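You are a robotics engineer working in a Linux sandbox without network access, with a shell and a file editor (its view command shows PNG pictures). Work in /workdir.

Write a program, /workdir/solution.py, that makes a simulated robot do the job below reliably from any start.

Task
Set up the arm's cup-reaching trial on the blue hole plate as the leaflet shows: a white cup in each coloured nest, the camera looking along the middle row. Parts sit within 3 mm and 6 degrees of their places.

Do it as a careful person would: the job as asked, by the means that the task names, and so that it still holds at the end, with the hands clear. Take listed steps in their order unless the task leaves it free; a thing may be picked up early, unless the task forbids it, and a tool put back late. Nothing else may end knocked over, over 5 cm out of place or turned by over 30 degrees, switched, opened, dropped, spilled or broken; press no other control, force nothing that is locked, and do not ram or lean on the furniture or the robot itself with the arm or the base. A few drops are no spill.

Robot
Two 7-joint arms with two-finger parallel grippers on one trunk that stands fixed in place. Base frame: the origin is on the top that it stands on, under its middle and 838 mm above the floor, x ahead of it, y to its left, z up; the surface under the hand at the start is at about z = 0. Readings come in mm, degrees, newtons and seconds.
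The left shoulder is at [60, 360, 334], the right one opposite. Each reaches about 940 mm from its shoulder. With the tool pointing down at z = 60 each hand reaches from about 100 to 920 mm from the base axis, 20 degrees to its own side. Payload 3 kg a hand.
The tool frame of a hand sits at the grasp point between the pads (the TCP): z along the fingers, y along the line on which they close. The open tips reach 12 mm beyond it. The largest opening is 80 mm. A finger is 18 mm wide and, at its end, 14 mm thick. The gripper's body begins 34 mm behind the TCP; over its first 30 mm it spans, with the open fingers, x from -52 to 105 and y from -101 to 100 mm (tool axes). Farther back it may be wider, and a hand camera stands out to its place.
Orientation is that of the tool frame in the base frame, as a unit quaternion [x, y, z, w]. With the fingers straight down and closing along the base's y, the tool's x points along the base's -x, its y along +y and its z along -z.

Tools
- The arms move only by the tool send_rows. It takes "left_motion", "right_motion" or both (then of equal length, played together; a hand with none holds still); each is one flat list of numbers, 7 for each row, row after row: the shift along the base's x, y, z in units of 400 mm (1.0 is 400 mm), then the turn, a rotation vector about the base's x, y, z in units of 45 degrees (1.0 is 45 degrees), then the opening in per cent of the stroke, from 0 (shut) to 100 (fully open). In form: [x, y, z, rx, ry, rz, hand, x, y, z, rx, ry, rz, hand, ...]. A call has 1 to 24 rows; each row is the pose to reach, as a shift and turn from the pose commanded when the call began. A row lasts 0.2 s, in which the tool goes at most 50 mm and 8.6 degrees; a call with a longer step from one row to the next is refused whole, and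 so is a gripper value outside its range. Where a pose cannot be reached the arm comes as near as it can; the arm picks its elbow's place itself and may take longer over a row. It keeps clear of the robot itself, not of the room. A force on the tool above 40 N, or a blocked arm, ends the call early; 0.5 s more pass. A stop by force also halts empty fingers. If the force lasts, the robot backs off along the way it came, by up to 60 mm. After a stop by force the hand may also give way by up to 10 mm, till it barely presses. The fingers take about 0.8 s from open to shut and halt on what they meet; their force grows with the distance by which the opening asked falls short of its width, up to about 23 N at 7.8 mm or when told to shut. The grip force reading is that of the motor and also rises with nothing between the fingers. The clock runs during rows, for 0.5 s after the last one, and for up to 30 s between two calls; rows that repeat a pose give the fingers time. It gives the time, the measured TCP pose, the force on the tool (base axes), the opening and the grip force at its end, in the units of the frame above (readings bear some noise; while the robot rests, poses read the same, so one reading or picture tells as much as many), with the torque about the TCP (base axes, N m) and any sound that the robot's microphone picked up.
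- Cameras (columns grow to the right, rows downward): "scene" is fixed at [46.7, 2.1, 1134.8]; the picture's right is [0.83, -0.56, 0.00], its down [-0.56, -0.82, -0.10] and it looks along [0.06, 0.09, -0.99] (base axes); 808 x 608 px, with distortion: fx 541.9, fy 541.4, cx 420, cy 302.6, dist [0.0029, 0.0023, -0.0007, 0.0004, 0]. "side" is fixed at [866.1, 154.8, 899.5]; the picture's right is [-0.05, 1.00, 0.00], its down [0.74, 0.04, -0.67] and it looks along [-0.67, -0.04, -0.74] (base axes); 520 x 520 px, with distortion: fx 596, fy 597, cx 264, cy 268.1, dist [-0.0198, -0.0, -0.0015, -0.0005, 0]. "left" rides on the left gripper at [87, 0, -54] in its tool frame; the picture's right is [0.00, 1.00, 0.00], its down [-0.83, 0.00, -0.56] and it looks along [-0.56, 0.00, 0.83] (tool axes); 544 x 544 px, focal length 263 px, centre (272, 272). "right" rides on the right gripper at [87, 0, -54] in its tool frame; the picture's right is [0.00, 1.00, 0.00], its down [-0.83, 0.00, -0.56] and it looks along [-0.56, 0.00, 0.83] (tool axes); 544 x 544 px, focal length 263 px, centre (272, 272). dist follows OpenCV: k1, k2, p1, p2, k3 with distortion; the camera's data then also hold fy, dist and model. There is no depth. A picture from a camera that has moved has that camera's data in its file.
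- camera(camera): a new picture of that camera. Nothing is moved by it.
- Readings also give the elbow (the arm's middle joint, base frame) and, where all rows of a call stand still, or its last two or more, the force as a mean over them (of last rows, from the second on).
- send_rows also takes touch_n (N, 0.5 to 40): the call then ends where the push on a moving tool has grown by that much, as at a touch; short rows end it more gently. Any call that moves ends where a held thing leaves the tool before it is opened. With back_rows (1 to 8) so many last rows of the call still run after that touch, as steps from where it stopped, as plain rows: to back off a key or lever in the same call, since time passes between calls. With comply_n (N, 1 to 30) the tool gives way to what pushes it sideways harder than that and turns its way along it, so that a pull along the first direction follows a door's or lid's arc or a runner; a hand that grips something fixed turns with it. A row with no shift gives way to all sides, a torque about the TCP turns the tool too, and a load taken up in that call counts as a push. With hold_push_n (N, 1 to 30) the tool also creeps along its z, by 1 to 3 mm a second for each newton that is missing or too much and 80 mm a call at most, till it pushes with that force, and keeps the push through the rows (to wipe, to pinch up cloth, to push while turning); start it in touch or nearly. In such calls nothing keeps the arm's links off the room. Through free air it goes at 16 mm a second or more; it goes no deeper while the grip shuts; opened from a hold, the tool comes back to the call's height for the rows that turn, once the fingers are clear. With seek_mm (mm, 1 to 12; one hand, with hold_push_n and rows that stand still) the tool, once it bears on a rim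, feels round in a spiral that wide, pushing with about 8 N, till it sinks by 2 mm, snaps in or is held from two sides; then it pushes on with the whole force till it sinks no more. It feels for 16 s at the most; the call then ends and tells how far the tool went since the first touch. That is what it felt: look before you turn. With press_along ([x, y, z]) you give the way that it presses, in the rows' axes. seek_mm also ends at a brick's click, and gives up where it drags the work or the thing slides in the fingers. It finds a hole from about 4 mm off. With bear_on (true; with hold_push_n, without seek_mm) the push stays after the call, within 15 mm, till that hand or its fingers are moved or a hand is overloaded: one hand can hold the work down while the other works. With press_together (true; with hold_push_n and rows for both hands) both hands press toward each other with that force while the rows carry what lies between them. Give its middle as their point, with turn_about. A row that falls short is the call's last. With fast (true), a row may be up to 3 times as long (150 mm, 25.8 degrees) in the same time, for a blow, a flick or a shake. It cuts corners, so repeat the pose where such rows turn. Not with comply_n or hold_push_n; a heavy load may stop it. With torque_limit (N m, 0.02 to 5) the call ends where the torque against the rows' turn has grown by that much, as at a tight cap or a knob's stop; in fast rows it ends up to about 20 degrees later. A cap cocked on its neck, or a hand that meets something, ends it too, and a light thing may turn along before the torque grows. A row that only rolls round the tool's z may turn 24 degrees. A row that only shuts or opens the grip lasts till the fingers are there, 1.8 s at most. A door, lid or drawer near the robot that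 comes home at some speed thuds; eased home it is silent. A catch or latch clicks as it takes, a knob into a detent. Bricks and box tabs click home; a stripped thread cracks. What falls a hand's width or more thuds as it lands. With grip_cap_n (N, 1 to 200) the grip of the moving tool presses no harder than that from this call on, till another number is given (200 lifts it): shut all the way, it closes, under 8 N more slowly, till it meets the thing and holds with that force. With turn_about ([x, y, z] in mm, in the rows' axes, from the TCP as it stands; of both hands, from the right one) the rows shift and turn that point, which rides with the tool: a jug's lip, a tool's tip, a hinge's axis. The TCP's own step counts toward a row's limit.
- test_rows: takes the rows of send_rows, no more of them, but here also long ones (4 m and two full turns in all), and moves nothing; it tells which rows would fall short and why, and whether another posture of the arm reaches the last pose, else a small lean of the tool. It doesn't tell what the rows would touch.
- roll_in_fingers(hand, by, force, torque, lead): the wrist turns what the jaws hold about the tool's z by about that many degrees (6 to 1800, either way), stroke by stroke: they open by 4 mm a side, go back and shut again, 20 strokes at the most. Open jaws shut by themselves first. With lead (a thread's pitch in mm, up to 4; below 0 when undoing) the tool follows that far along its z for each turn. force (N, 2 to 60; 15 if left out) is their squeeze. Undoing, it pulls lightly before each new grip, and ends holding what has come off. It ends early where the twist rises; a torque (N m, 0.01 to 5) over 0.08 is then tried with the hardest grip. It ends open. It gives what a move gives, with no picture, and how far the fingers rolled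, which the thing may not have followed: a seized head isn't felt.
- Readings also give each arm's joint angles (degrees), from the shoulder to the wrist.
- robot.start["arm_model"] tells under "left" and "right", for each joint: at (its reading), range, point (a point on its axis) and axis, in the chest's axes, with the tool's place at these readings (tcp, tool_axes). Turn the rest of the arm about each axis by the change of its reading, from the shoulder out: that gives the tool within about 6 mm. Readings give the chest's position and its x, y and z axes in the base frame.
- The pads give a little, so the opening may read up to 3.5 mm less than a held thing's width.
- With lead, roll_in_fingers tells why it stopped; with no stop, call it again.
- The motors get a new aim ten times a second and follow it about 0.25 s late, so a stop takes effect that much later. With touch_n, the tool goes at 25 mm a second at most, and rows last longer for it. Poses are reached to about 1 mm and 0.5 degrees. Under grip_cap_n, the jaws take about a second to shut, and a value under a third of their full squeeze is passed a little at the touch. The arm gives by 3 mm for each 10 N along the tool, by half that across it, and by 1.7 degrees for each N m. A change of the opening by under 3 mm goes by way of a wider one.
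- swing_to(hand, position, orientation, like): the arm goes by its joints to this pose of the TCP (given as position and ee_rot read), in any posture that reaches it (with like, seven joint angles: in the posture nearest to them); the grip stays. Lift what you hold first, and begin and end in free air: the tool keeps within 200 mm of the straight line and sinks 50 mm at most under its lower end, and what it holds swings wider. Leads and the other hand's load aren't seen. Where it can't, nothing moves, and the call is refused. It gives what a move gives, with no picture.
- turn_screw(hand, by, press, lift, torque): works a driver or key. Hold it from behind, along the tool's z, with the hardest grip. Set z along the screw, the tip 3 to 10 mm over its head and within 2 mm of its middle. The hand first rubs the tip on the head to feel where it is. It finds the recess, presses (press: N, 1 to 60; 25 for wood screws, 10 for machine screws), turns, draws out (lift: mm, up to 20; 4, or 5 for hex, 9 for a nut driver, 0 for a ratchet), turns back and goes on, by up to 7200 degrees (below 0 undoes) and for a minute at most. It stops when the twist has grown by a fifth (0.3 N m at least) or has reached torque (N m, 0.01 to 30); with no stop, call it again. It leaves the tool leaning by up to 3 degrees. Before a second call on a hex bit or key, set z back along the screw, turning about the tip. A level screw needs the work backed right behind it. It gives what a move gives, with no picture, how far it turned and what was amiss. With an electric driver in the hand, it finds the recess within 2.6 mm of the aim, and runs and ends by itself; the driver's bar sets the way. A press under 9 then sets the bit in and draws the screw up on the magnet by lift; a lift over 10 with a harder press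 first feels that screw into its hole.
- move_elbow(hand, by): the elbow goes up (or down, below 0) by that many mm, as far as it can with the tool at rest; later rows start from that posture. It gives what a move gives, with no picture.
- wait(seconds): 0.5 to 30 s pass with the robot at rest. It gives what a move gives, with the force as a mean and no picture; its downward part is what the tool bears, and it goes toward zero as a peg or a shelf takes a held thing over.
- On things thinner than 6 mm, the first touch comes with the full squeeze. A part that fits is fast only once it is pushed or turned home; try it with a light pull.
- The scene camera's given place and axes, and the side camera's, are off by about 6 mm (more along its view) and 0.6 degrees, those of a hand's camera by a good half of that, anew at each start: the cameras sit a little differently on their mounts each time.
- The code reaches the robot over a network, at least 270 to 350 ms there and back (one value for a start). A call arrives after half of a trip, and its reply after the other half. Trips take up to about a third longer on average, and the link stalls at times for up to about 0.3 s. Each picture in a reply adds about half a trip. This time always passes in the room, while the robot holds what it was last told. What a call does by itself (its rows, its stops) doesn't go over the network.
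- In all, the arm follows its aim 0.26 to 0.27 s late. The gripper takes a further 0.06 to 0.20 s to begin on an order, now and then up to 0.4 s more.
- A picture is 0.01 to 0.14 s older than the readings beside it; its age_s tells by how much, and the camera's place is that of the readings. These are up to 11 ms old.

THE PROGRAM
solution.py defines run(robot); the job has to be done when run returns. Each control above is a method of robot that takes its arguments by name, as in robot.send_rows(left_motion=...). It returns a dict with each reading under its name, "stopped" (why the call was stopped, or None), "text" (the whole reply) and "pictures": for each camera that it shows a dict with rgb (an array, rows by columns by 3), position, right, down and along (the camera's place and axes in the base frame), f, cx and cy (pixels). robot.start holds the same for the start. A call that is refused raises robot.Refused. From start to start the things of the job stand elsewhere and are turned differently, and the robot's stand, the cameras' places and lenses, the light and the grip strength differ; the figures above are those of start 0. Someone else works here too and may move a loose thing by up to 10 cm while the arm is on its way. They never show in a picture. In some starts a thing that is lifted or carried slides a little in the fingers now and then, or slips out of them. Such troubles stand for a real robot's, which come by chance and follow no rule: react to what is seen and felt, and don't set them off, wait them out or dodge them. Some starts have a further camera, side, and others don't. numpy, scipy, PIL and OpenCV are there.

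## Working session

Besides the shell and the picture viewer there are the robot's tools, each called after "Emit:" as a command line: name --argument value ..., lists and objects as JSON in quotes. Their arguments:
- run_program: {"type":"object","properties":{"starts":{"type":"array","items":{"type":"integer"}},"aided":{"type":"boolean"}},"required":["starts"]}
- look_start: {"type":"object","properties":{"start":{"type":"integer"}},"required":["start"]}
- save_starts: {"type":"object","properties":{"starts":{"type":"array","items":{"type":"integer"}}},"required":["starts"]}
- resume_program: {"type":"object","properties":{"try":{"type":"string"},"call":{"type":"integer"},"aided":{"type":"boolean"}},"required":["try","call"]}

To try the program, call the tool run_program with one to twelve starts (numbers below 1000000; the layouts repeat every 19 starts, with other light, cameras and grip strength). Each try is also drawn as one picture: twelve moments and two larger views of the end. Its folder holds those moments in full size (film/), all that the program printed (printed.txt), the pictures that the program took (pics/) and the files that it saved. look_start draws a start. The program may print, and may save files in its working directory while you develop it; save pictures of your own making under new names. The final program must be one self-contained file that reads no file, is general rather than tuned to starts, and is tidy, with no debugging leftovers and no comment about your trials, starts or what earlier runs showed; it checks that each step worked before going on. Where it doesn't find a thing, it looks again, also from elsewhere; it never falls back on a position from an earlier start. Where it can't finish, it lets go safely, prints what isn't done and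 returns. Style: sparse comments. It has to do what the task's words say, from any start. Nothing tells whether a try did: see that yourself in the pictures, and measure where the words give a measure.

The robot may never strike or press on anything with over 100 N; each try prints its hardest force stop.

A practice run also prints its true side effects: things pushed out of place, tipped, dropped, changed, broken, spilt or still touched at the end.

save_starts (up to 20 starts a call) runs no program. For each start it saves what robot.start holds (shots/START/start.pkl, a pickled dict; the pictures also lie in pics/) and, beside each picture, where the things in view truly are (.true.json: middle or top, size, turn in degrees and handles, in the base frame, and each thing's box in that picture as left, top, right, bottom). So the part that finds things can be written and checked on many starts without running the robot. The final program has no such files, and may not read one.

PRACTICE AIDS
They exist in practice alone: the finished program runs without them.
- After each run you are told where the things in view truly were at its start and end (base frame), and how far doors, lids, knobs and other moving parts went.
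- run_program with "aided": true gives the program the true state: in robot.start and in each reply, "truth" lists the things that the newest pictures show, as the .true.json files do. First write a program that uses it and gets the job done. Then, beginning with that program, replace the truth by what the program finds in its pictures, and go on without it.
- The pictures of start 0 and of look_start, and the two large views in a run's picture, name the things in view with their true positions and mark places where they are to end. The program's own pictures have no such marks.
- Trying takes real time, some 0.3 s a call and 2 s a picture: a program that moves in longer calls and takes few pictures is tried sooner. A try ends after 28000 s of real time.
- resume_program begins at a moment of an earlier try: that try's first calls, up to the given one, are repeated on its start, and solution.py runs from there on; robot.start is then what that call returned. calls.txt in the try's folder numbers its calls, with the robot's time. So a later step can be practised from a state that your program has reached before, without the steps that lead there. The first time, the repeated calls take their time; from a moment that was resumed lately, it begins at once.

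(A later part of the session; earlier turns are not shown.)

```bash
cd /workdir; sed -n 800,1130p solution.py
```

```text
def find_leaflet(views, plate):
    places = level_grid(np.arange(60, 400, 8), np.arange(-350, 350, 8), 0).reshape(-1, 3)
    poses = (plate @ pose(places[:, None], turn(2, rad(np.arange(-45, 46, 3))))).reshape(-1, 4, 4)
    blue = np.concatenate([seen_share(views, 'blue', carry(some, LEAFLET.drawings)).mean(1)
                           for some in np.array_split(poses, 8)])
    poses = poses[np.argsort(-blue)[:600]]
    scores = match(LEAFLET, [(view, 1, *LEAFLET.outline(None)) for view in views], poses, 2)
    return max((refine(LEAFLET, T, views, [], FLAT * [[6], [6], [2]], (2, 1)) for T in poses[np.argsort(-scores)[:3]]),
               key=lambda fit: fit[1])


@functools.cache
def sketches(shape):
    """A few edge and surface points of the shape as seen from every tenth degree off its axis."""
    angles = rad(np.arange(.1, 181, 10))
    outlines = [shape.outline(eye) for eye in shape.middle + 350 * around(np.sin(angles), np.cos(angles), 0)]
    few = [[part[np.linspace(0, len(part) - 1, count).astype(int)] if len(part) else np.full((count, 3), 1e4)
            for part, count in zip(outline, (36, 36, 6, 6))] for outline in outlines]
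    points, ways, painted, bare = (np.array(part) for part in zip(*few))
    return np.concatenate([ways] + [part - shape.middle for part in (points, painted, bare)], 1, dtype=np.float32)


def rough_match(shape, poses, views):
    centres, axes, tally = np.float32(spot(poses, shape.middle)), poses[:, :3, 2], np.zeros((6, len(poses)))
    for view in views:
        sight = view.place[:3, 3] - centres
        reach = np.linalg.norm(sight, axis=1)
        within = np.flatnonzero((view.sample(view.open, centres[:, None])[:, 0] > 0) & (reach < 620))
        for k in np.array_split(within, 1 + len(within) // 3000) if len(within) else []:
            rise = (sight[k] * axes[k]).sum(1)
            toward = unit(sight[k] - rise[:, None] * axes[k])
            table = sketches(shape)[np.degrees(np.arccos(rise / (reach[k] + 1e-3)) / 10).round().astype(int)]
            table = table @ np.float32(np.stack([toward, np.cross(axes[k], toward), axes[k]], 1))
            points, painted, bare = np.split(table[:, 36:] + centres[k, None], (36, 42), 1)
            tally[:, k] += np.minimum(1, (330 / reach[k]) ** 2) * [
                *edge_support(view, 2, points, table[:, :36]), *paint_support(view, shape.paint, painted),
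                *paint_support(view, shape.paint, bare)]
    return verdict(tally)


def likely_poses(shape, views, plate, seats, solids):
    """Resting poses all over the table that look most like the shape, best first."""
    floor = carry(plate, level_grid(np.arange(-360, 400, 6), np.arange(-480, 500, 6), 0))
    floor = floor + DECK * UP * (distance(solids, floor + 10 * UP) < 0)[..., None]
    tinges = [cv2.dilate(view.paints[shape.paint], np.ones((9, 9))) for view in views]
    poses = [plate @ pose(ALL_HOLES - shape.peg * UP), np.array(seats)]
    for lean, height in shape.rests:
        anchors = floor + UP * (height + (shape.anchor - shape.middle[2]) * np.cos(rad(lean)))
        share = sum(view.sample(tinge, anchors) for view, tinge in zip(views, tinges)) / (
            sum(view.sample(view.open, anchors) for view in views) + .5)
        anchors = anchors[(share > .25) & (distance(solids, anchors) > 6)]
        if len(anchors) > 400 and lean % 180 and shape.paint == 'white':
            anchors = anchors[np.argsort(-rough_match(BLOB, pose(anchors - BLOB.middle), views))[:400]]
        headings = rad(np.arange(0, 360, 15) if lean % 180 else [0])
        resting = pose(anchors[:, None], turn(2, headings) @ turn(1, rad(lean))) @ pose(-shape.anchor * UP)
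        poses.append(resting.reshape(-1, 4, 4))
    poses = np.concatenate(poses)
    poses = poses[distance(solids, carry(poses, np.outer([PEG + 5, shape.length - 5], UP))).min(1) > 3]
    scores = rough_match(shape, poses, views)
    while len(poses) and scores.max() > 0:
        best = poses[scores.argmax()]
        yield best
        other = (np.linalg.norm(spot(poses - best, shape.middle), axis=1) > 16) | (poses[:, :3, 2] @ best[:3, 2] < .87)
        poses, scores = poses[other], scores[other]


# ---------------------------------------------------------------- what is known of the table

SURE, DOUBTFUL, GONE = .48, .3, .22
PLAIN_LENS = .15
UNSEEN_ROOM = walls(pose((210, 60, 0)), 470) + [box((-900, -900, -200), (1100, 900, 268))]


def lens_solids(name, T):
    return LENS.solids(T @ LENS_MOUNT) if name == 'camera' else []


def part_solids(name, T):
    return SHAPES[name].solids(T) + lens_solids(name, T)


def part_balls(name):
    if name != 'camera':
        return SHAPES[name].balls
    return np.vstack([CAMERA.balls, np.c_[carry(LENS_MOUNT, LENS.balls[:, :3]), LENS.balls[:, 3]]])


def aligned(T, axis, pivot):
    """T turned the short way about a point of its own, so that its z lies along the axis."""
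    return pose(spot(T, pivot), Rot.align_vectors([axis], [T[:3, 2]])[0].as_matrix() @ T[:3, :3]) @ pose(-pivot)


def alike(shape, A, B, shift, lean):
    return np.linalg.norm(spot(A - B, shape.middle)) < shift and A[:3, 2] @ B[:3, 2] > np.cos(lean)


def dark_area(T, headings, views, solids):
    """For each heading of the lens: how much of it shows dark, less what should and does not."""
    mounts = spin(2, headings) @ LENS_MOUNT
    points = carry(mounts, LENS.skin).reshape(-1, 3)
    patches = LENS.skin_normals * np.hypot(*LENS.skin[:, :2].T)[:, None]
    normals = carry(pose(R=mounts[:, :3, :3]), patches).reshape(-1, 3)
    total, placed = 0, carry(T, points)
    for view in views:
        eye = spot(np.linalg.inv(T), view.place[:3, 3])
        seen = CAMERA.in_sight(points, eye) & in_plain_view(view, placed, solids)
        dark = view.sample(view.paints['black'], placed) - .4 * view.sample(view.open, placed)
        total += view.weight(T[:3, 3]) * (normals * unit(eye - points)).sum(-1).clip(0) * seen * dark
    return total.reshape(len(headings), -1).sum(1) / 100


def fit_lens(T, views, solids, within=180):
    """Turns the trial camera about its axis to where its lens is seen, and tells how plainly it is."""
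    headings = rad(np.linspace(-within, within, 49))
    areas = dark_area(T, headings, views, solids)
    T, headings = T @ spin(2, headings[areas.argmax()]), rad(np.arange(-10, 10.1, .5))
    seen = glimpses(LENS, T @ LENS_MOUNT, views, solids + CAMERA.solids(T))
    lenses = T @ spin(2, headings) @ LENS_MOUNT
    scores = match(LENS, seen, lenses, 1) + match(LENS, seen, lenses) - headings ** 2
    return T @ spin(2, headings[scores.argmax()]), areas.max()


class World:
    def __init__(self):
        self.plate = self.leaflet = None
        self.mounts = {hand: np.eye(4) for hand in SIDE}
        self.parts, self.views, self.sightings = {}, [], []
        self.held, self.trapped, self.mirages = None, None, []

    def missing(self):
        return [name for name in SHAPES if name not in self.parts and name != self.held]

    def loose_solids(self, without):
        return [solid for name, T in self.parts.items() if name not in without for solid in part_solids(name, T)]

    def solids(self, *without):
        """Everything in the way of an arm. What has not been found yet is given ample room."""
        if self.plate is None:
            return TRUNK + UNSEEN_ROOM
        stand = self.stand() or [box((130, -400, 0), (500, 400, 268), self.plate)]
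        return fixtures(self.plate) + walls(self.plate) + stand + self.loose_solids(without)

    def stand(self):
        return [] if self.leaflet is None else LEAFLET.solids(self.leaflet)

    def hiding(self, *without):
        return fixtures(self.plate) + walls(self.plate) + PEDESTALS + self.stand() + self.loose_solids(without)

    def seat(self, step):
        return self.plate @ pose(STEPS[step][1])

    def seats(self, name):
        return [self.seat(step) for step, (kind, _) in enumerate(STEPS) if name.startswith(kind)]

    def seat_near(self, name, T):
        return next((seat for seat in self.seats(name) if apart(T, seat) < 6), None)

    def clutter(self, *without):
        berth = [ball(100, T[:3, 3]) for name, T in self.parts.items() if name == self.trapped and name not in without]
        return TRUNK + PEDESTALS + self.stand() + self.loose_solids(without) + berth

    def trial(self):
        return [rod(27, 0, 80, self.seat(step)) for step in range(len(STEPS))]

    def open_ground(self, radius):
        """Level places of this radius on the table and on the plate."""
        grid = level_grid(np.arange(-180, 200, 15), np.arange(-375, 380, 15), 0).reshape(-1, 3)
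        on_plate = (np.abs(grid[:, :2]) < (80 - radius, 135 - radius)).all(1)
        on_table = distance(fittings(np.eye(4)), grid) > radius
        return carry(self.plate, np.vstack([grid[on_plate] + DECK * UP, grid[on_table]]))

    def occupant(self, step):
        """The part that sits in this step's place as it should, or None."""
        for name, T in self.parts.items():
            shift, twist = gap(self.seat(step), T)
            centred = np.linalg.norm(shift) < (2.6 if SHAPES[name].peg else 2.1) and tilt(T) < rad(4)
            if name.startswith(STEPS[step][0]) and centred and (name != 'camera' or abs(twist[2]) < rad(3.25)):
                return name

    def placed(self):
        return [self.occupant(step) for step in range(len(STEPS))]

    def unplaced(self):
        return [name for name in self.tops() if name not in self.placed()]

    def tops(self):
        return [name for name, T in self.parts.items() if not self.covered(T)]

    def stack(self, name):
        return [other for other, T in self.parts.items() if np.hypot(*gap(T, self.parts[name])[0][:2]) < 5]

    def floor(self, shape, T):
        """The height of the foot of a part that stands here: on the table, on the plate or a rail, or in a hole."""
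        raised_ground = distance(fixtures(self.plate), T[:3, 3] * (1, 1, 0) + 10 * UP) < 0
        in_hole = np.hypot(*(carry(self.plate, ALL_HOLES) - T[:3, 3])[:, :2].T).min() < 4
        return DECK * raised_ground - shape.peg * in_hole

    def calibrate(self, views):
        for view in views:
            holes = spot_holes(view, self.plate)
            if len(holes) > 2:
                self.sightings.append((view.hand, view.given, view.optics, holes))
        self.plate, self.mounts = fit_mounts(self.sightings, self.plate)
        for view in self.views + views:
            view.place = view.given @ self.mounts[view.hand]

    def find_furniture(self):
        if self.plate is None:
            self.plate = rough_plate(self.views)
            for _ in range(2 if self.plate is not None else 0):
                self.sightings = []
                self.calibrate(self.views)
            if len(self.sightings) < 3:
                self.plate = None
        if self.plate is not None:
            T, score = find_leaflet(self.views, self.plate)
            self.leaflet = T if score > DOUBTFUL else self.leaflet

    def fit(self, name, T, solids):
        """The best pose near T and its score. A part that is nearly upright is also tried as standing level."""
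        shape = SHAPES[name]
        fits = [refine(shape, T, self.views, solids, shift_and_lean(T, 4, 8))]
        T = fits[0][0]
        if tilt(T) < rad(16):
            fits, T = fits[:int(tilt(T) > rad(8))], aligned(T, UP, shape.middle)
            seat = self.seat_near(name, T)
            drop = (self.floor(shape, T) if seat is None else seat[2, 3]) - T[2, 3]
            T = raised(T, drop) if abs(drop) < (7 if seat is None else 3) else T
            fits.append(refine(shape, T, self.views, solids, FLAT[:2], (1, 0)))
        return max((self.weigh(name, *fit, solids) for fit in fits), key=lambda fit: fit[1])

    def weigh(self, name, T, score, solids):
        """A pose counts for less where it floats, sinks in, leans oddly, is hardly in view or has misled before."""
        shape, views = SHAPES[name], self.views
        if name == 'camera':
            T, area = fit_lens(T, views, solids)
            score += np.clip(.2 * (area - .2), -.1, .05)
        points = part_balls(name)[:, :3]
        points = points[points[:, 2] >= shape.peg] if tilt(T) < .1 and T[2, 3] > 2 else points
        adrift = abs(distance(solids, carry(T, points)).min()) * (self.seat_near(name, T) is None)
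        odd = min(abs(tilt(T) - rad(lean)) for lean, _ in shape.rests) > rad(7)
        seen = glimpses(shape, T, views, solids)
        sights = sum(weight * view.shows(T, edge).mean() for view, weight, edge, *_ in seen)
        mirages = sum(other is shape and alike(shape, T, mirage, 15, rad(30)) for other, mirage in self.mirages)
        return T, (score + .03 * (tilt(T) < .01) - .03 * odd - min(.03 * max(adrift - 2, 0), .2)
                   - .2 * max(1.6 - sights, 0) - .05 * mirages)

    def find(self, name, hints, least):
        solids, best = self.hiding(), (None, least)
        guesses = likely_poses(SHAPES[name], self.views, self.plate, self.seats(name), solids)
        for k, T in enumerate(itertools.chain(hints, itertools.islice(guesses, 14))):
            if k > 2 and best[1] > SURE:
                break
            best = max(best, self.fit(name, T, solids), key=lambda fit: fit[1])
        if best[0] is not None:
            self.parts[name] = best[0]

    def search(self, least):
        """Checks the known parts in the survey's pictures, top ones first, then looks for the others."""
        wanted = {name: [] for name in self.missing()}
        mistakable = {SHAPES[name].paint for name in wanted}
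        for name in reversed([name for name in SHAPES if name in self.parts]):
            known = self.parts[name]
            if not self.covered(known):
                T, score = self.fit(name, known, self.hiding(name))
                turned = name == 'camera' and T[:3, 1] @ known[:3, 1] < np.cos(rad(4))
                if score < (.4 if SHAPES[name].paint in mistakable else DOUBTFUL):
                    wanted[name] = [self.parts.pop(name)]
                elif turned or not alike(SHAPES[name], known, T, 3, rad(6)):
                    self.parts[name] = T
        for bar, (name, hints) in itertools.product((SURE, least), wanted.items()):
            if name not in self.parts and hints and self.covered(hints[0]):
                self.parts[name] = hints[0]
            elif name not in self.parts:
                self.find(name, hints, bar)

    def covered(self, T):
        """Whether another part rests on top of the one at T."""
        return any(np.hypot(*gap(T, other)[0][:2]) < 5 and other[2, 3] > T[2, 3] + 10 for other in self.parts.values())

    def track(self, name, view, must_see):
        """Where a close picture shows a known part, with the score, which is None if it is hardly in view."""
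        shape, T = SHAPES[name], self.parts[name]
        solids = self.hiding(name) + lens_solids(name, T)
        seen = glimpses(shape, T, [view], solids)
        whole = len(shape.outline(spot(np.linalg.inv(T), view.place[:3, 3]))[0])
        share = sum(weight * view.shows(T, edge).sum() for _, weight, edge, *_ in seen) / whole
        if share < (.25 if must_see else .7):
            return T, None
        freedoms = FLAT[:2 if tilt(T) < rad(3) else 3] * 1.5
        found, score = refine(shape, T, [view], solids, freedoms, (1, 0), .004)
        if alike(shape, T, found, 3, rad(5)):
            return found, score
        return refine(shape, found, [view], solids, freedoms, trust=.002)

    def lose(self, name):
        self.mirages.append((SHAPES[name], self.parts.pop(name)))


def fit_in_hand(name, tool, grip, view, solids):
    """The held part's pose in the tool's frame: as it was grasped, unless it has plainly slid or turned."""
    shape, T = SHAPES[name], tool @ grip
    (x, y, z), middle = tool[:3, :3].T, spot(T, shape.middle)
    sight = unit(middle - view.place[:3, 3])
    # Two slides and a turn between the pads; the last two only take up the errors of the hand's camera.
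    freedoms = np.array([np.r_[x, 0, 0, 0], np.r_[z, 0, 0, 0], np.r_[np.cross(y, middle - tool[:3, 3]) * rad(1), y],
                         np.r_[y, 0, 0, 0], np.r_[sight, 0, 0, 0]])

    def fit(start, doubts, levels):
        return refine(shape, start, [view], solids + lens_solids(name, start), freedoms * np.c_[doubts], levels, .012)

    seen_at, score = fit(T, [.7, .7, .8, 1.2, 2], (1, 0))
    bar, seen = max(1.55 * score, DOUBTFUL), glimpses(shape, T, [view], solids + lens_solids(name, T))
    for angle in (0, -15, 15, -30, 30):
        slides = level_grid(np.arange(-32, 33, 4), np.arange(-8, 37, 4), angle).reshape(-1, 3)
        starts = nudged(T, middle, slides @ freedoms[:3])
        starts = starts[distance(shape.solids(np.eye(4)), spot(np.linalg.inv(starts), tool[:3, 3])) < 9]
        odds = match(shape, seen, starts, 2) - .003 * np.linalg.norm(spot(starts - T, shape.middle), axis=1)
        slid, score = fit(starts[odds.argmax()], [3, 3, 6 if angle else 2, 1.2, 0], (2, 1, 0))
        end_on = abs(sight @ slid[:3, 2]) > np.cos(rad(18))
        if score > bar and not (angle and end_on):
            seen_at, bar, grip = slid, score + .06, np.linalg.inv(tool) @ slid
            grip[1, 3] = 0
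    if name == 'camera':
        turned, area = fit_lens(seen_at, [view], solids, 15)
        if area > PLAIN_LENS:
            return grip @ np.linalg.inv(seen_at) @ turned
    return grip
```

```bash
cd /workdir; sed -n 1130,1470p solution.py
```

```text
# ---------------------------------------------------------------- choosing a grasp

STANDOFF, LIFT, RUN_UP = 70., 60., 7.
EASY = 4.5
PUSH_GRID, BLOCKED = level_grid(np.arange(-200, 201, 10), np.arange(-200, 201, 10), 0), 99.
SPINS = spin(2, rad(np.arange(0, 360, 15)))
PARKED_ARM = {hand: arm_solids(hand, PARKED, ARMS_APART) for hand in SIDE}
NEAR_PEDESTALS = [(T, half + 40) for T, half in PEDESTALS]
Grasp = collections.namedtuple('Grasp', 'cost hold width key places place_costs')
Plan = collections.namedtuple('Plan', 'cost hand hold width opening entry')
NO_PLAN = Plan(np.inf, *[None] * 5)


def body_room(shape, holds, balls):
    """How far the hand stays from the part's own turned body."""
    points = carry(holds, balls[:, :3])
    across = np.hypot(points[..., 0], points[..., 1])[..., None] - shape.stretches[0]
    return (np.hypot(across, points[..., 2:] - shape.stretches[1]).min(-1) - balls[:, 3]).min(-1)


@functools.cache
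def ways_to_hold(shape):
    """For each width: tool poses in the shape's frame that close along its y, with their pitches and costs."""
    out = []
    for width, low, high in shape.grips:
        deep = [high - 26] * (high - low > 50)
        heights = [*np.linspace(low + 4, high - 4, 2 + int((high - low) / 9)), *deep]
        pitch, height, back = np.array(list(itertools.product(range(-170, 181, 10), heights, (0, 4, 7)))).T
        holds = pose(np.outer(height, UP), pointing_down(0, rad(pitch))) @ pose(np.outer(-back, UP))
        line = carry(np.linalg.inv(holds), np.outer(np.arange(low + .5, high), UP))
        overlap = ((np.abs(line[..., 0]) < 8) & (line[..., 2] > -6) & (line[..., 2] < 10.5)).sum(1)
        clear = (body_room(shape, holds, hand_balls(width + 2)) > -.5) & (body_room(shape, holds, PALM) > 6)
        usable = clear & (overlap >= 7) & ((back == 0) | (np.abs(pitch) > 25))
        shallow = ((14 - high + height).clip(0) + 7 * (height > max(deep, default=high))) * (np.abs(pitch) < 35)
        cost = (2.5 * (1 - overlap / 16).clip(0) + .015 * back ** 2 + .012 * np.abs(height - shape.middle[2])
                + .06 * shallow)
        out.append((width, holds[usable], pitch[usable], cost[usable]))
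    return out


def hand_costs(tools, opening, solids, wanted=True, steepest=rad(86), margin=2.):
    """The cost of having the hand at each tool pose, with its straight ways back and up. The table is solids[0]."""
    balls = hand_balls(opening)
    lean = np.arccos(np.clip(-tools[..., 2, 2], -1, 1))
    live = (lean < steepest) & wanted
    low, room = np.zeros(live.shape), np.full(live.shape, 20.)
    if live.any():
        low[live] = ball_room(solids[:1], tools[live], balls)
    live &= low > margin + .4
    for move, length in [(backed, 0.)] + [(move, length) for length in (15., 35., 65.) for move in (backed, raised)]:
        if live.any():
            on_the_way = ball_room(solids[1:], move(tools[live], length), balls, 62) - .04 * length
            room[live] = np.minimum(room[live], on_the_way)
            live &= room > margin
    return np.where(live, (lean / rad(45)) ** 2 + 3 * (1 - room / 12).clip(0) ** 2 + (1 - low / 8).clip(0), np.inf)


def station(hand, T, solids, near, way_in):
    """The cost and the posture from which the arm goes straight in to T, and can leave back or up."""
    paths = {move: move(T, np.linspace(0, length, 4)) for move, length in ((backed, STANDOFF), (raised, LIFT))}
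    if ball_room(PARKED_ARM[OTHER[hand]], np.concatenate(list(paths.values())), PALM).min() < 10:
        return np.inf, None
    Q, solids = postures(hand, T), solids + PARKED_ARM[OTHER[hand]]
    costs = awkwardness(Q) + .2 * swing_time(Q, near)
    order = np.argsort(costs)[:180:3]
    order = order[arm_room(hand, Q[order], solids) > 0] if len(order) else order
    if not len(order):
        return np.inf, None
    order = order[np.unique(np.linspace(0, 1, 7) ** 2 * (len(order) - 1) // 1).astype(int)]
    ways = {move: follow(hand, Q[order], path[1:]) for move, path in paths.items()}
    passed = np.concatenate(list(ways.values()), 1)
    jerk = np.max([np.abs(np.diff(way, axis=1, prepend=Q[order, None])).max((1, 2)) for way in ways.values()], 0)
    room = arm_room(hand, passed, solids).min(1)
    costs = costs[order] + .5 * awkwardness(passed).max(1) + 20 * (jerk - rad(9)).clip(0) + .25 * (6 - room).clip(0)
    costs[(room < 0) | (jerk > rad(16))] = np.inf
    return costs.min(), ways[way_in][costs.argmin(), -1]


def cheapest(known_costs, further_cost, patience):
    """The best of options whose further costs are slow to work out: its cost, its index and what came with it."""
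    best, left = (np.inf, None, None), 8 * patience
    for k in np.argsort(known_costs):
        if known_costs[k] >= best[0] - .4 or left == 0:
            break
        cost, result = further_cost(k)
        left -= 1
        if known_costs[k] + cost < best[0]:
            best, left = (known_costs[k] + cost, k, result), patience
    return best


def best_station(hand, tools, costs, solids, near, way_in):
    return cheapest(costs, lambda k: station(hand, tools[k], solids, near, way_in), 12)


def level_spin(T):
    """The turn about a part's axis that brings its y level."""
    return spin(2, np.arctan2(T[2, 1], T[2, 0]) if tilt(T) > .05 else 0.)


def grasp_options(name, T, targets, solids, spare, steepest):
    """Grasps that leave the hand room at T and at a target. A single target is keyed: its heading counts."""
    keyed, spins, options = len(targets) == 1, level_spin(T) @ SPINS, []
    lens = lens_solids(name, T)
    for width, holds, pitches, hold_costs in ways_to_hold(SHAPES[name]):
        picks, places = T @ spins @ holds[:, None], (targets @ spins if keyed else targets) @ holds[:, None]
        wanted = ball_room(lens, picks, hand_balls(width)) > 3
        wanted &= (-places[..., 2, 2] > np.cos(steepest)).any(1, keepdims=True)
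        pick_costs = hand_costs(picks, width + spare, solids + lens, wanted, steepest) + hold_costs[:, None]
        pick_costs += .3 * (1 + picks[..., :3, 0] @ T[:3, 1]) * bool(lens)
        wanted = np.isfinite(pick_costs) if keyed else np.isfinite(pick_costs).any(1, keepdims=True)
        place_costs = hand_costs(places, width + spare, solids, wanted, steepest)
        costs = pick_costs + (place_costs if keyed else place_costs.min(1, keepdims=True))
        for pitch, j in itertools.product(np.unique(pitches), range(len(spins))):
            k = np.where(pitches == pitch, costs[:, j], np.inf).argmin()
            ends = slice(j, j + 1) if keyed else slice(None)
            if pitches[k] == pitch and costs[k, j] < np.inf:
                options.append(Grasp(costs[k, j], spins[j] @ holds[k], width, (width, k, j * keyed), places[k, ends],
                                     place_costs[k, ends] - place_costs[k, ends].min()))
    return options


def plan_move(name, T, targets, solids, postures_now, failures):
    """The best grasp that takes a part from T to one of the target poses."""
    def setback(tool):
        """A change of arms costs a little. A grasp like one that has failed costs much, and is dropped in the end."""
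        gaps = [gap(tool, other) for other_hand, other in failures if other_hand == hand]
        failed = sum(np.exp(-3 * twist @ twist - shift @ shift / 2000) for shift, twist in gaps)
        return .6 * (np.abs(postures_now[hand] - PARKED).max() < .1) + 3 * failed if failed < 2.5 else np.inf

    def arm_cost(k):
        grasp = grasps[k]
        if placing.get(grasp.key) == np.inf:
            return np.inf, None
        cost, entry = station(hand, T @ grasp.hold, solids, postures_now[hand], backed)
        if cost < np.inf and grasp.key not in placing:
            placing[grasp.key] = best_station(hand, grasp.places, grasp.place_costs, solids, entry, raised)[0]
        return cost + placing.get(grasp.key, 0), entry

    best = NO_PLAN
    for spare, steepest, surcharge, good_enough in ((14, 35, 0, 3.5), (14, 86, 0, 6), (8, 86, 1.2, np.inf)):
        grasps = grasp_options(name, T, targets, solids, spare, rad(steepest))
        for hand in SIDE:
            placing, known = {}, np.array([surcharge + grasp.cost + setback(T @ grasp.hold) for grasp in grasps])
            cost, k, entry = cheapest(np.where(known < best.cost - .4, known, np.inf), arm_cost, 40)
            if cost < best.cost:
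                best = Plan(cost, hand, grasps[k].hold, grasps[k].width, grasps[k].width + spare, entry)
        if best.cost < good_enough:
            break
    return best


def lift_cost(name, T, solids):
    """How hard it is for a hand to take a part straight up from where it is; under EASY it has fair room."""
    if ball_room(solids, raised(T, np.arange(PEG + 2, 120, 8)), part_balls(name)).min() < 1:
        return np.inf
    return min((grasp.cost for grasp in grasp_options(name, T, T[None], solids, 12, rad(75))), default=np.inf)


def pushing_poses(name, T, way):
    """Tool poses that have the closed fingertips just behind a part that is to go this way."""
    points, body, fingers = carry(T, part_balls(name)[:, :3]), part_solids(name, T), hand_balls(0)[:-len(PALM)]
    low, high = points.min(0), points.max(0)
    leans = [np.eye(3)] + [turn(2, heading) @ turn(1, lean) @ turn(2, -heading)
                           for heading in rad(np.arange(0, 360, 45)) for lean in rad([15, 30, 45])]
    turns = np.array(leans)[:, None] @ pointing_down(np.arctan2(way[1], way[0]) + rad([0, 90, 180, 270]))
    tools = backed(pose((low + high) * (.5, .5, 0), turns.reshape(-1, 3, 3)), 9.)
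    highest, tips = spot(T, SHAPES[name].middle)[2] + 8, carry(tools, fingers[:, :3])[..., 2].min(1) - 3
    heights = [z for z in (low[2] + 4, low[2] + 9, DECK + 2.4, low[2] + 28) if low[2] < z < highest]
    tools = raised(tools, np.subtract.outer(heights, tips)).reshape(-1, 4, 4)
    run_up = pose(np.outer(np.arange(-100, 0, 2), way))
    touching = ball_room(body, run_up[:, None] @ tools, fingers) < 0
    tools = run_up[touching.argmax(0)] @ tools
    return pose(-RUN_UP * way) @ tools[touching.any(0) & (ball_room(body, tools, PALM) > 8)]


def way_out(name, T, solids):
    """For each shift of a part on PUSH_GRID: how far it must then be pushed to an easy grasp; BLOCKED if it cannot lie."""
    def least_cost(tools, opening, wanted, enough):
        tools, least = tools[hand_costs(tools, opening, solids[:1], steepest=rad(46)) < np.inf], np.where(wanted, np.inf, 0)
        for tool in np.random.default_rng(0).permutation(tools)[:60]:
            least = np.minimum(least, hand_costs(shifts @ tool, opening, solids + NEAR_PEDESTALS, least > enough))
        return np.where(wanted, least, np.inf)

    shape, balls, shifts = SHAPES[name], part_balls(name), pose(PUSH_GRID)
    below = spot(T, shape.middle) * (1, 1, 0) + (carry(T, balls[:, :3])[:, 2].min() - 4) * UP
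    free = ball_room(solids + PEDESTALS, shifts @ raised(T, 2.), balls) > -1.5
    free &= distance(solids, below + PUSH_GRID) < 0
    elsewhere = free & (np.linalg.norm(PUSH_GRID, axis=2) > 25) & (below[0] + PUSH_GRID[..., 0] > 40)
    costs = np.where(free, BLOCKED - 1, BLOCKED)
    for width, holds, _, _ in ways_to_hold(shape):
        tools = (T @ level_spin(T) @ SPINS[:, None] @ holds).reshape(-1, 4, 4)
        tools = tools[(tilt(tools) > rad(145)) & (ball_room(lens_solids(name, T), tools, hand_balls(width + 14)) > 2)]
        costs = np.minimum(costs, 2 * least_cost(tools, width + 14, elsewhere, .3))
    ways = around(1, 0, rad(np.arange(0, 360, 45)))
    able = [least_cost(pushing_poses(name, T, way), 0, free & (costs > 1), BLOCKED) < np.inf for way in ways]
    for _, (way, can) in itertools.product(PUSH_GRID, zip(ways, able)):
        onward = ndimage.shift(costs, -way[:2].round(), order=0, cval=BLOCKED)
        costs = np.where(can, np.minimum(costs, onward + .5), costs)
    return costs


def plan_push(name, T, solids, postures_now, failures):
    """A push with the fingertips that brings a part nearer to the open: hand, entry posture, first pose, stroke."""
    headings = rad(np.arange(0, 360, 15))
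    shifts = around(np.c_[[30., 55., 85., 120.]], 0, headings).reshape(-1, 3)
    cells = np.int32((np.multiply.outer(np.linspace(.1, 1, 10), shifts) - PUSH_GRID[0, 0]) / 10 + .5)
    passed = way_out(name, T, solids)[cells[..., 0], cells[..., 1]]
    slant = np.abs(unit(shifts) @ T[:3, 2] * np.cross(unit(shifts), T[:3, 2])[:, 2])
    ranks = np.where(passed.max(0) < BLOCKED, passed[-1] + np.linalg.norm(shifts, axis=1) * (.01 + .04 * slant), np.inf)
    for shift in shifts[np.argsort(ranks)[:min(40, np.isfinite(ranks).sum())]]:
        starts, stroke = pushing_poses(name, T, unit(shift)), shift + RUN_UP * unit(shift)
        costs = hand_costs(starts, 0, solids + part_solids(name, T)) + .04 * starts[:, 2, 3]
        for share in np.linspace(.2, 1, 5):
            costs += hand_costs(pose(share * stroke) @ starts, 0, solids, np.isfinite(costs)) / 5
        options = {hand: best_station(hand, starts, costs, solids, postures_now[hand], backed) for hand in SIDE}
        for hand, (_, k, entry) in sorted(options.items(), key=lambda option: option[1][0]):
            if k is not None and all(other != hand or apart(failed, starts[k]) > 15 for other, failed in failures):
                way = np.concatenate([backed(starts[k], np.arange(STANDOFF, 0, -15)),
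                                      pose(np.outer(np.linspace(0, 1, 9), stroke)) @ starts[k]])
                if arm_room(hand, follow(hand, entry[None], way), solids + PARKED_ARM[OTHER[hand]]).min() > 0:
                    return hand, entry, starts[k], stroke


def roomiest(places, rooms, least, count, spacing):
    chosen = []
    while len(chosen) < count and rooms.max() > least:
        chosen.append(places[rooms.argmax()])
        rooms = np.where(np.linalg.norm(places - chosen[-1], axis=1) < spacing, 0, rooms)
    return pose(np.reshape(chosen, (-1, 1, 3)))


def standing_places(name, world):
    """Upright poses well clear of the other parts and of the trial: in a spare hole or, for a cup, on the table."""
    shape, others = SHAPES[name], world.clutter(name) + world.trial()
    places = carry(world.plate, ALL_HOLES - PEG * UP) if shape.peg else world.open_ground(shape.radius + 3)
    rooms = distance(others, places + 20 * UP, 130) - .05 * np.linalg.norm(places - world.plate[:3, 3], axis=1)
    return (roomiest(places, rooms, shape.radius, 10, 50) @ SPINS[::2]).reshape(-1, 4, 4)


def lying_places(name, world, T, for_long, lean=90):
    """Targets in which a part rests in the open, leaning about so much; the trial camera's lens stays as in T."""
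    shape = SHAPES[name]
    lean, height = min(shape.rests, key=lambda rest: abs(rest[0] - lean))
    rest, rolls = pose(height * UP, turn(1, rad(lean))) @ pose(-shape.middle), SPINS[::2 if lean == 180 else 12]
    if name == 'camera':
        rest, rolls = rest @ level_spin(rest) @ level_spin(T).T, SPINS[:1]
        rest = raised(rest, -carry(rest, part_balls(name)[:, :3])[:, 2].min())
    places = world.open_ground(np.hypot(shape.middle[2] * .7, shape.radius) + 3)
    rooms = distance(world.clutter(name) + world.trial() * for_long, places + 10 * UP, 170)
    rooms = rooms + places[:, 2] - .1 * np.linalg.norm(places - world.plate[:3, 3], axis=1)
    return [place[0] @ SPINS[(3 * k + j) % 24] @ rest @ rolls for k in (0, 2, 6, 4, 1, 7, 3, 5)
            for j, place in enumerate(roomiest(places, rooms, shape.middle[2] + 15, 4, 110))]


# ---------------------------------------------------------------- the job

SURVEY = {'right': [(355, -135, 180), (370, -270, 100), (265, -135, 60), (220, 45, 0)],
          'left': [(355, 90, 180), (400, 270, -150), (355, 440, -120), (265, 270, -90), (260, 150, -10)]}
MOST_MOVES = 80


class Stuck(Exception):
    """The job cannot be finished."""


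def first(options):
    return next(filter(None, options), None)


class Job:
    def __init__(self, robot):
        self.robot, self.world = robot, World()
        self.arms = {hand: Arm(robot, hand) for hand in SIDE}
        self.arm, self.rng = self.arms['right'], np.random.default_rng(0)
        self.grip = self.plan = self.source = self.targets = None
        self.failures, self.moved, self.cleared, self.camera_views = [], [], [], []
        self.unsure = True

    # ---- getting about

    def postures(self):
        return {hand: arm.q for hand, arm in self.arms.items()}

    def obstacles(self, arm):
        other = self.arms[OTHER[arm.hand]]
        return self.world.solids() + arm_solids(other.hand, other.q, ARMS_APART)

    def rise(self, arm, height):
        """Lifts the tool straight up toward this height, as far as the arm goes freely."""
        path = raised(arm.tool, np.arange(15., height - arm.tool[2, 3] + 15, 15))
        if len(path):
            solids, other = [] if self.world.plate is None else walls(self.world.plate), self.arms[OTHER[arm.hand]]
            room = ball_room(arm_solids(other.hand, other.q), path, PALM)
            free = arm_room(arm.hand, follow(arm.hand, arm.q[None], path)[0], solids) > -12
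            free &= room > min(room[0] - 2, 30)
            if free[0]:
                arm.slide(path[free.cumprod().sum() - 1], 25)

    def park(self, arm):
        if np.abs(arm.q - PARKED).max() > .1:
            arm.travel(PARKED, self.obstacles(arm))

    def use(self, hand):
        self.park(self.arms[OTHER[hand]])
        self.arm = self.arms[hand]
        return self.arm

    # ---- looking

    def picture(self, arm):
        other, world = self.arms[OTHER[arm.hand]], self.world
        reply = self.robot.camera(camera=arm.hand)
        view = View(reply['pictures'][arm.hand], arm.hand, arm.width, world.mounts[arm.hand],
                    arm_solids(arm.hand, arm.q)[:12] + arm_solids(other.hand, other.q))
        if world.plate is not None:
            world.calibrate([view])
        self.camera_views = self.camera_views[-11:] + [view]
        return view

    def sweep(self, round_number):
        """Takes pictures from all over the table; each later round takes them from other places."""
        views = []
        for hand in sorted(SIDE, key=lambda hand: hand != self.arm.hand):
            arm = self.use(hand)
            for x, y, yaw in SURVEY[hand]:
                solids = self.obstacles(arm)
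                for doubt in (round_number > 0, 1, 1, 1):
                    shift = doubt * self.rng.uniform(-1, 1, 3) * (60, 60, 50)
                    low = 50 * doubt * (self.world.leaflet is not None)
                    T = pose((x + shift[0], y + shift[1], 302 - low), pointing_down(rad(yaw + shift[2]), rad(-17)))
                    q = arm.best_posture(T, solids) if ball_room(solids, T, hand_balls(80)) > 15 else None
                    if q is not None:
                        break
                try:
                    if q is not None:
                        arm.travel(q, solids)
                        if arm.opening < 70:
                            arm.set_fingers(80)
```

```bash
cd /workdir; sed -n 1470,1860p solution.py
```

```text
                            arm.set_fingers(80)
                        views.append(self.picture(arm))
                except Trouble as trouble:
                    print(trouble)
        return views

    def survey(self):
        """Finds the plate, the leaflet's stand and every part."""
        world, world.views = self.world, []
        for round_number in range(4):
            world.views = world.views[-9:] + self.sweep(round_number)
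            world.find_furniture()
            if world.plate is not None and world.leaflet is not None:
                world.search(DOUBTFUL - .02 * round_number)
                if not world.missing():
                    self.unsure = False
                    return
        lacking = ['plate'] if world.plate is None else ['leaflet'] if world.leaflet is None else world.missing()
        raise Stuck(f'I cannot find the {", ".join(lacking)}')

    def check(self, name):
        """Takes a close picture, to see that the parts in it are still there, and tells exactly where this one is."""
        view, world = self.picture(self.arm), self.world
        tracks = {other: world.track(other, view, other == name) for other in {name, *world.tops()}}
        gone = [other for other, (_, score) in tracks.items()
                if score is not None and score < (GONE if other == name else GONE / 1.8)]
        if gone:
            self.camera_views = [view]
            for other in gone:
                world.lose(other)
            raise Trouble(f'not where expected: {", ".join(gone)}')
        return tracks[name][0]

    def check_lens(self):
        """Looks at the trial camera from in front of its lens, and notes where it points."""
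        world, T = self.world, self.world.parts['camera']
        front = np.arctan2(T[1, 1], T[0, 1])
        outlooks = itertools.product(rad(np.arange(-60, 61, 15)), rad([0, 15, 30]), (60, 90))
        yaws, pitches, backs = np.array(list(outlooks)).T
        tools = pose(spot(T, (0, 0, 55)), pointing_down(front + yaws, pitches)) @ pose(np.outer(-backs, UP))
        for hand in (self.arm.hand, OTHER[self.arm.hand]):
            costs = hand_costs(tools, self.arms[hand].opening, world.solids()) + yaws ** 2 - 2 * pitches
            _, k, _ = best_station(hand, tools, costs, world.solids(), self.arms[hand].q, backed)
            if k is not None:
                arm = self.use(hand)
                arm.travel(arm.best_posture(tools[k], self.obstacles(arm)), self.obstacles(arm))
                seen = fit_lens(self.check('camera'), self.camera_views[-1:], world.hiding('camera'))[0]
                world.parts['camera'] = pose(T[:3, 3], seen[:3, :3])
                return

    # ---- taking and setting down

    def holding(self):
        return self.world.held is not None and abs(self.arm.width - self.plan.width + 1) < 5

    def keep_hold(self):
        if not self.holding():
            raise Trouble(f'the {self.world.held} slipped out')

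    def take(self, name, plan, targets):
        world, arm, self.plan, self.targets = self.world, self.use(plan.hand), plan, targets
        self.failures.append((plan.hand, world.parts[name] @ plan.hold))
        arm.travel(plan.entry, self.obstacles(arm))
        arm.set_fingers(plan.opening)
        expected = world.parts[name]
        T = self.check(name)
        T = world.parts[name] = fit_lens(T, self.camera_views, world.hiding(name), 25)[0] if name == 'camera' else T
        tool = aligned(expected, T[:3, 2], np.zeros(3))
        tool = pose(T[:3, 3], tool[:3, :3]) @ plan.hold
        if ball_room(lens_solids(name, T), tool, hand_balls(plan.width)) < 1:
            raise Trouble('the lens is in the way of the fingers')
        self.unsure = True
        arm.slide(tool, touch_n=4)
        if apart(arm.tool, tool) > 5:
            arm.slide(backed(tool, STANDOFF))
            raise Trouble(f'the hand met something on its way to the {name}')
        arm.settle(tool, 1.8)
        arm.set_fingers(0, grip_cap_n=14 if SHAPES[name] is CUP else 200)
        world.held, self.source = name, (tool, world.parts.pop(name))
        self.grip = squared(np.linalg.inv(arm.tool) @ T, name == 'camera')
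        if not self.holding():
            arm.set_fingers(plan.opening)
            arm.slide(backed(tool, STANDOFF))
            raise Trouble(f'the fingers did not close on the {name} as they should')
        balls = part_balls(name)
        arm.load = np.c_[carry(self.grip, balls[:, :3]), balls[:, 3] + 1]
        if not arm.slide(raised(tool, LIFT), 10) or not self.holding():
            raise Trouble(f'the {name} did not come up')
        self.failures.pop()
        self.moved.append(name)
        if name == world.trapped:
            world.trapped, self.cleared = None, []

    def push(self, name, hand, entry, start, stroke):
        world, arm = self.world, self.use(hand)
        self.cleared.append(name)
        arm.set_fingers(0)
        self.failures.append((hand, start))
        arm.travel(entry, self.obstacles(arm))
        self.failures.pop()
        T = self.check(name)
        start = pose(spot(T - world.parts[name], SHAPES[name].middle)) @ start
        self.unsure = True
        if arm.slide(start, touch_n=3):
            arm.slide(pose(stroke) @ start, touch_n=6)
            world.parts[name] = pose(gap(start, arm.tool)[0] * (.9, .9, 0)) @ T
        arm.slide(raised(pose(-4 * unit(stroke)) @ arm.tool, LIFT), 12)

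    def hover(self, targets):
        """Carries the held part over the best of the targets, and returns that one."""
        arm, world = self.arm, self.world
        tools = targets @ np.linalg.inv(self.grip)
        costs = hand_costs(tools, self.plan.opening - 2, world.solids(), steepest=rad(90), margin=.6)
        if world.held == 'camera':
            costs += np.arccos(np.clip(targets[:, :3, 1] @ world.plate[:3, 1], -1, 1))
        for _, failed in self.failures:
            costs += [2 * np.exp(-3 * np.sum(gap(tool, failed)[1] ** 2)) for tool in tools]
        _, k, q = best_station(arm.hand, tools, costs, world.solids(), arm.q, raised)
        if k is None:
            return None
        self.failures.append((arm.hand, tools[k]))
        arm.travel(q, self.obstacles(arm))
        self.failures.pop()
        self.keep_hold()
        self.grip = fit_in_hand(world.held, arm.tool, self.grip, self.picture(arm), world.hiding())
        return targets[k] if tilt(targets[k]) < .1 else self.laid_down(tools[k], targets[k])

    def laid_down(self, tool, target):
        """Where the held part comes to lie if the hand keeps its planned turn, however the part has moved in it."""
        T, points = tool @ self.grip, part_balls(self.world.held)[:, :3]
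        return raised(T, max(carry(target, points)[:, 2].min() - carry(T, points)[:, 2].min(), 1 - self.hand_room(T)))

    def hand_room(self, target):
        return ball_room(self.world.solids(), target @ np.linalg.inv(self.grip), hand_balls(self.plan.opening - 2))

    def lower(self, target, socket):
        """Sets the held part down at the target, and tells how far short of it the part stays."""
        arm = self.arm
        tool = target @ np.linalg.inv(self.grip)
        over = raised(tool, (socket or 9 * (target[2, 3] > 30)) + 4)
        if arm.slide(over, touch_n=4):
            arm.settle(over, .8)
        self.keep_hold()
        arm.stay(11, hold_push_n=8 if socket else 4, press_along=[0, 0, -1])
        if socket and arm.tool[2, 3] - tool[2, 3] > 3:
            arm.stay(4, hold_push_n=12, seek_mm=4, press_along=[0, 0, -1])
        arm.aim = arm.tool
        self.keep_hold()
        return arm.tool[2, 3] - tool[2, 3]

    def release(self):
        arm, world = self.arm, self.world
        name, T, wide = world.held, arm.tool @ self.grip, min(self.plan.width + 34, 80)
        room = ball_room(world.solids(), backed(arm.tool, np.arange(0, STANDOFF, 10)), hand_balls(wide)).min()
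        arm.set_fingers(wide if room > 7 else self.plan.opening, grip_cap_n=200)
        world.held, arm.load, world.parts[name] = None, NO_LOAD, T
        self.camera_views = [] if name == 'camera' else self.camera_views
        if not arm.slide(backed(arm.tool, STANDOFF), 14):
            raise Trouble(f'the hand met something as it left the {name}')

    def put(self, targets):
        """Puts the held part at one of the targets. False if it is still in the hand."""
        world, name, asides = self.world, self.world.held, iter((0, 3.5, -3.5))
        for _ in range(3):
            try:
                target = self.hover(targets)
            except Refusal:
                continue
            if target is None:
                return False
            if self.hand_room(target) < .3:
                continue
            socket = SHAPES[name].peg * (tilt(target) < .1)
            aside = np.cross(self.arm.tool[:3, 1], UP) * (next(asides) if socket else 0)
            miss = self.lower(pose(aside) @ target, socket)
            if miss < (9.5 if socket else 6 if tilt(target) < .1 else 20):
                self.release()
                world.parts[name] = target
                found = self.check(name)
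                seated = socket and alike(SHAPES[name], target, found, 7 if abs(miss) < 2.5 else 3.5, rad(5))
                world.parts[name] = target if seated else found
                self.unsure = abs(miss) > 3.5
                return True
            self.failures.append((self.arm.hand, self.arm.tool))
            self.arm.slide(raised(self.arm.tool, 40), 10)
        return False

    def put_anywhere(self):
        world, name = self.world, self.world.held
        tool, T = self.source
        back = self.laid_down(tool, T)
        for targets in [standing_places(name, world), *lying_places(name, world, back, True), T[None], back[None]]:
            if len(targets) and self.put(targets):
                return
        raise Stuck(f'I find no place for the {name}')

    # ---- deciding

    def plan_for(self, name, targets, T=None, without=()):
        T = self.world.parts[name] if T is None else T
        if not len(targets):
            return NO_PLAN
        return plan_move(name, T, targets, self.world.solids(name, *without), self.postures(), self.failures)

    def graspable(self, name):
        return self.plan_for(name, self.world.parts[name][None]).hand

    def way_aside(self, name):
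        world, T = self.world, self.world.parts[name]
        if not self.graspable(name):
            return None
        lying, tried = lying_places(name, world, T, True), 4 * self.moved.count(name)
        choices = [standing_places(name, world)] + (lying[tried:] + lying[:tried])[:8]
        for targets in choices + lying_places(name, world, T, True, 180)[:4 * (tilt(T) > rad(150))]:
            plan = self.plan_for(name, targets)
            if plan.hand:
                return functools.partial(self.take, name, plan, targets)

    def way_home(self, name, step):
        """The next move that brings the part nearer to its place: straight there, or to where it is better to grasp."""
        world, seat = self.world, self.world.seat(step)

        def straight(T):
            best = self.plan_for(name, seat[None], T) if name == 'camera' else NO_PLAN, seat[None]
            if not best[0].hand or best[0].cost > 5 and apart(seat, T) >= 5:
                plan = self.plan_for(name, seat @ SPINS, T)
                if plan.cost + 1.5 < best[0].cost:
                    best = plan, seat @ SPINS
            return best

        T = world.parts[name]
        best = straight(T)
        bar = best[0].cost - 2
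        may_regrasp = tilt(T) > rad(45) and (best[0].hand or self.graspable(name))
        for targets in lying_places(name, world, T, False) if may_regrasp else []:
            if bar < 7.5:
                break
            onward = straight(targets[0])[0].cost
            plan = self.plan_for(name, targets) if onward < bar else NO_PLAN
            if plan.hand:
                best, bar = (plan, targets), onward - .5
        return best[0].hand and functools.partial(self.take, name, *best)

    def neighbours(self, name, among, points, reach):
        middles = {other: spot(self.world.parts[other], SHAPES[other].middle) for other in among if other != name}
        spans = {other: min(np.hypot(*(middle - point)[:2]) for point in points) for other, middle in middles.items()}
        return sorted((other for other in spans if spans[other] < reach), key=spans.get)

    def in_the_way(self, name, step):
        """A part that rests on this one, blocks the step's place, or would be shut in by the step."""
        world, seat = self.world, self.world.seat(step)
        if name not in world.tops():
            return max(world.stack(name), key=lambda other: world.parts[other][2, 3])
        for other in self.neighbours(name, world.unplaced(), [seat[:3, 3]], 110):
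            T, solids = world.parts[other], world.solids(name, other)
            if ball_room(part_solids(other, T), raised(seat, np.arange(0, 100, 8)), part_balls(name)).min() < 2.5:
                return other
            afterwards = lift_cost(other, T, solids + part_solids(name, seat))
            if afterwards > EASY and afterwards > lift_cost(other, T, solids) + 1:
                return other

    def part_for(self, step):
        world = self.world
        names = [name for name in world.parts if name.startswith(STEPS[step][0]) and name not in world.placed()]
        return min(names, key=lambda name: (name not in world.tops(), apart(world.parts[name], world.seat(step))))

    def way_by_push(self, name):
        if self.cleared.count(name) < 10:
            push = plan_push(name, self.world.parts[name], self.world.solids(name), self.postures(), self.failures)
            return push and functools.partial(self.push, name, *push)

    def dig_out(self, name):
        """For a part that no hand gets at: moves a loose neighbour, pushes the part, or else takes a tower down."""
        world, T, world.trapped = self.world, self.world.parts[name], name
        tops = self.neighbours(name, world.tops(), [spot(T, SHAPES[name].middle)], 170)
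        loose = [top for top in tops if top in world.unplaced()]
        in_vain = {top: lift_cost(name, T, world.solids(name, *world.stack(top))) > EASY for top in tops}
        tops = [top for top in tops if top not in self.cleared]
        tops.sort(key=lambda top: (in_vain[top], top not in loose))
        easy = [top for top in tops if top in loose and not in_vain[top]]
        for other in easy + [name] + [top for top in tops if top not in easy]:
            move = other != name and self.way_aside(other)
            if move:
                self.cleared.append(other)
            move = move or other in loose + [name] and self.way_by_push(other)
            if move:
                return move

    def make_room(self, name, step):
        """Moves the loose part that is most in the way, or this one itself, into the open; they take turns."""
        world, seat = self.world, self.world.seat(step)
        if self.way_aside(name):
            near = self.neighbours(name, world.unplaced(), [world.parts[name][:3, 3], seat[:3, 3]], 170)
            near.sort(key=lambda other: self.plan_for(name, seat @ SPINS, without=[other]).cost)
            return first(self.way_aside(other) for other in sorted(near[:1] + [name] + near[1:], key=self.moved.count))

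    def next_move(self, steps):
        step, name = steps[0], self.part_for(steps[0])
        other = self.world.trapped
        if other == name or other not in self.world.unplaced():
            other = self.in_the_way(name, step)
            for twin in steps[1:]:
                if other == STEPS[twin][0] and name.endswith('nest') and other.endswith('nest'):
                    step, name = twin, other
                    other = self.in_the_way(name, step)
        move = (other and (self.way_aside(other) or self.dig_out(other))
                or self.way_home(name, step) or self.make_room(name, step) or self.dig_out(name))
        if not move:
            raise Stuck(f'I find no way to grasp the {name}')
        return move

    def deliver(self):
        name = self.world.held
        if not self.put(self.targets):
            self.put_anywhere()
        if name == 'camera' and tilt(self.world.parts[name]) < .1:
            self.check_lens()

    def steps_left(self):
        return [step for step in range(len(STEPS)) if self.world.plate is None or not self.world.occupant(step)]

    def recover(self):
        """After trouble: keeps what is still held, and draws the hand up out of the parts."""
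        arm, world = self.arm, self.world
        if world.held and not self.holding():
            world.held, arm.load, self.unsure = None, NO_LOAD, True
            arm.set_fingers(self.plan.opening, grip_cap_n=200)
        self.unsure |= bool(world.missing())
        self.rise(arm, 200 + 60 * bool(world.held))

    def build(self):
        for arm in self.arms.values():
            self.rise(arm, 330)
            if arm.tool[0, 3] > 520:
                arm.slide(pose((500, arm.tool[1, 3], 350), arm.tool[:3, :3]))
        inspected = False
        for _ in range(MOST_MOVES):
            try:
                if not self.world.held:
                    if self.unsure or not (self.steps_left() or inspected):
                        self.survey()
                        inspected = True
                    if not self.steps_left():
                        return
                    inspected = False
                    self.next_move(self.steps_left())()
                if self.world.held:
                    self.deliver()
            except Trouble as trouble:
                print(trouble)
                self.recover()
        raise Stuck('too many moves went wrong')

    def let_go(self):
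        """Sets down whatever is still held, and takes both hands out of the way."""
        for action in (self.put_anywhere, self.set_down_here):
            with contextlib.suppress(Trouble, Stuck):
                if self.holding():
                    action()
        for arm in sorted(self.arms.values(), key=lambda arm: arm is not self.arm):
            with contextlib.suppress(Trouble):
                self.rise(arm, 220)
                self.park(arm)

    def set_down_here(self):
        self.arm.slide(raised(self.arm.tool, -self.arm.tool[2, 3]), touch_n=3)
        self.release()


def squared(grip, keep_heading):
    """A part's pose in the tool's frame, once the pads have centred it between them."""
    pivot = np.array([0, 0, -grip[:3, 3] @ grip[:3, 2]])
    grip = aligned(grip, grip[:3, 2] * (1, 0, 1), pivot)
    grip[1, 3] = 0
    return grip if keep_heading else grip @ spin(2, -np.arctan2(grip[1, 0], grip[1, 1]))


def run(robot):
    job = Job(robot)
    try:
        job.build()
    except Exception as reason:
        print(f'Giving up: {reason}.')
        print('Not done:', ', '.join(STEPS[step][0] for step in job.steps_left()) or 'the last check')
    else:
        print('The trial is set up.')
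    finally:
        job.let_go()
```

```bash
cd /workdir; cp -r src /tmp/src_030; cat dev/ed.py; tail -5 src/10_geo.py | cat -A | cut -c1-80; head -5 src/20_arm.py | cat -A | cut -c1-80; grep -n 'DEV' src/*.py | cut -c1-150; python3 -m pyflakes solution.py 2>&1 | head; python3 -m pycodestyle --max-line-length=120 solution.py 2>&1 | head
```

```text
def sub(f,a,b,n=1):
    import glob; f=glob.glob(f'/workdir/src/{f}*.py')[0]
    s=open(f).read(); assert s.count(a)>=1,(f,a); assert n==0 or s.count(a)==1,('many',a); open(f,'w').write(s.replace(a,b))
            q = q + (J @ np.linalg.solve(np.swapaxes(J, 1, 2) @ J + 4 * np.eye(6
        out.append(np.where(np.linalg.norm(error, axis=1, keepdims=True) < 4, q,
    return np.stack(out, 1)$
$
$
$
$
# ---------------------------------------------------------------- moving an arm
$
TRANSIT_MARGIN, ARMS_APART = 18., 21.$
src/10_geo.py:7:import traceback  #DEV
src/20_arm.py:74:        self.t, self.F = reply['time'], reply.get(hand + '_contact_force')  #DEV
src/20_arm.py:81:            print('REFUSED', np.degrees(self.q).round(), np.round(arguments.get('like', 0)), refusal)  #DEV
src/20_arm.py:85:        print(f"  {self.t:.0f}s {self.hand} {'swing' if 'like' in arguments else 'rows'} {' '.join(k[:5] for k in arguments if 'motio
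src/50_world.py:8:DEV_FITS = []  #DEV
src/50_world.py:194:            print('found', name, round(best[1], 2), spot(best[0], SHAPES[name].middle).round(1), np.degrees(tilt(best[0])).round()
src/50_world.py:204:                print('again', name, round(score, 2), spot(T - known, SHAPES[name].middle).round(1), np.degrees(gap(known, T)[1]).
src/50_world.py:253:    DEV_FITS[:] = score, 0  #DEV
src/50_world.py:261:        if not (angle and end_on): DEV_FITS[1] = max(score, DEV_FITS[1])  #DEV
src/70_job.py:66:        DEV_LOG(self, arm, view, reply)  #DEV
src/70_job.py:111:        for other, (T, score) in tracks.items():  #DEV
src/70_job.py:112:            if score is not None: print('   track', other, round(score, 2), gap(world.parts[other], T)[0].round(1), '<--' * (other =
src/70_job.py:137:                print('   lens check', np.degrees(gap(self.world.plate, self.world.parts['camera'])[1]))  #DEV
src/70_job.py:150:        print('MOVE', name, plan.hand, round(plan.cost, 1), 'to', targets[0, :3, 3].round(), len(targets), 'hold', plan.hold[:3, 3].
src/70_job.py:185:        print('PUSH', name, hand, start[:3, 3].round(), stroke.round(), np.degrees(np.pi - tilt(start)).round())  #DEV
src/70_job.py:216:        grip = self.grip  #DEV
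src/70_job.py:218:        print('   in hand', *np.round(DEV_FITS, 2), gap(grip, self.grip)[0].round(1), np.degrees(gap(grip, self.grip)[1]).round(1)) 
src/70_job.py:242:        print('   lowered', gap(tool, arm.tool)[0].round(1))  #DEV
src/70_job.py:477:        traceback.print_exc()  #DEV
src/70_job.py:484:        DEV_SAVE(job)  #DEV
python3.13: No module named pyflakes
python3.13: No module named pycodestyle
```

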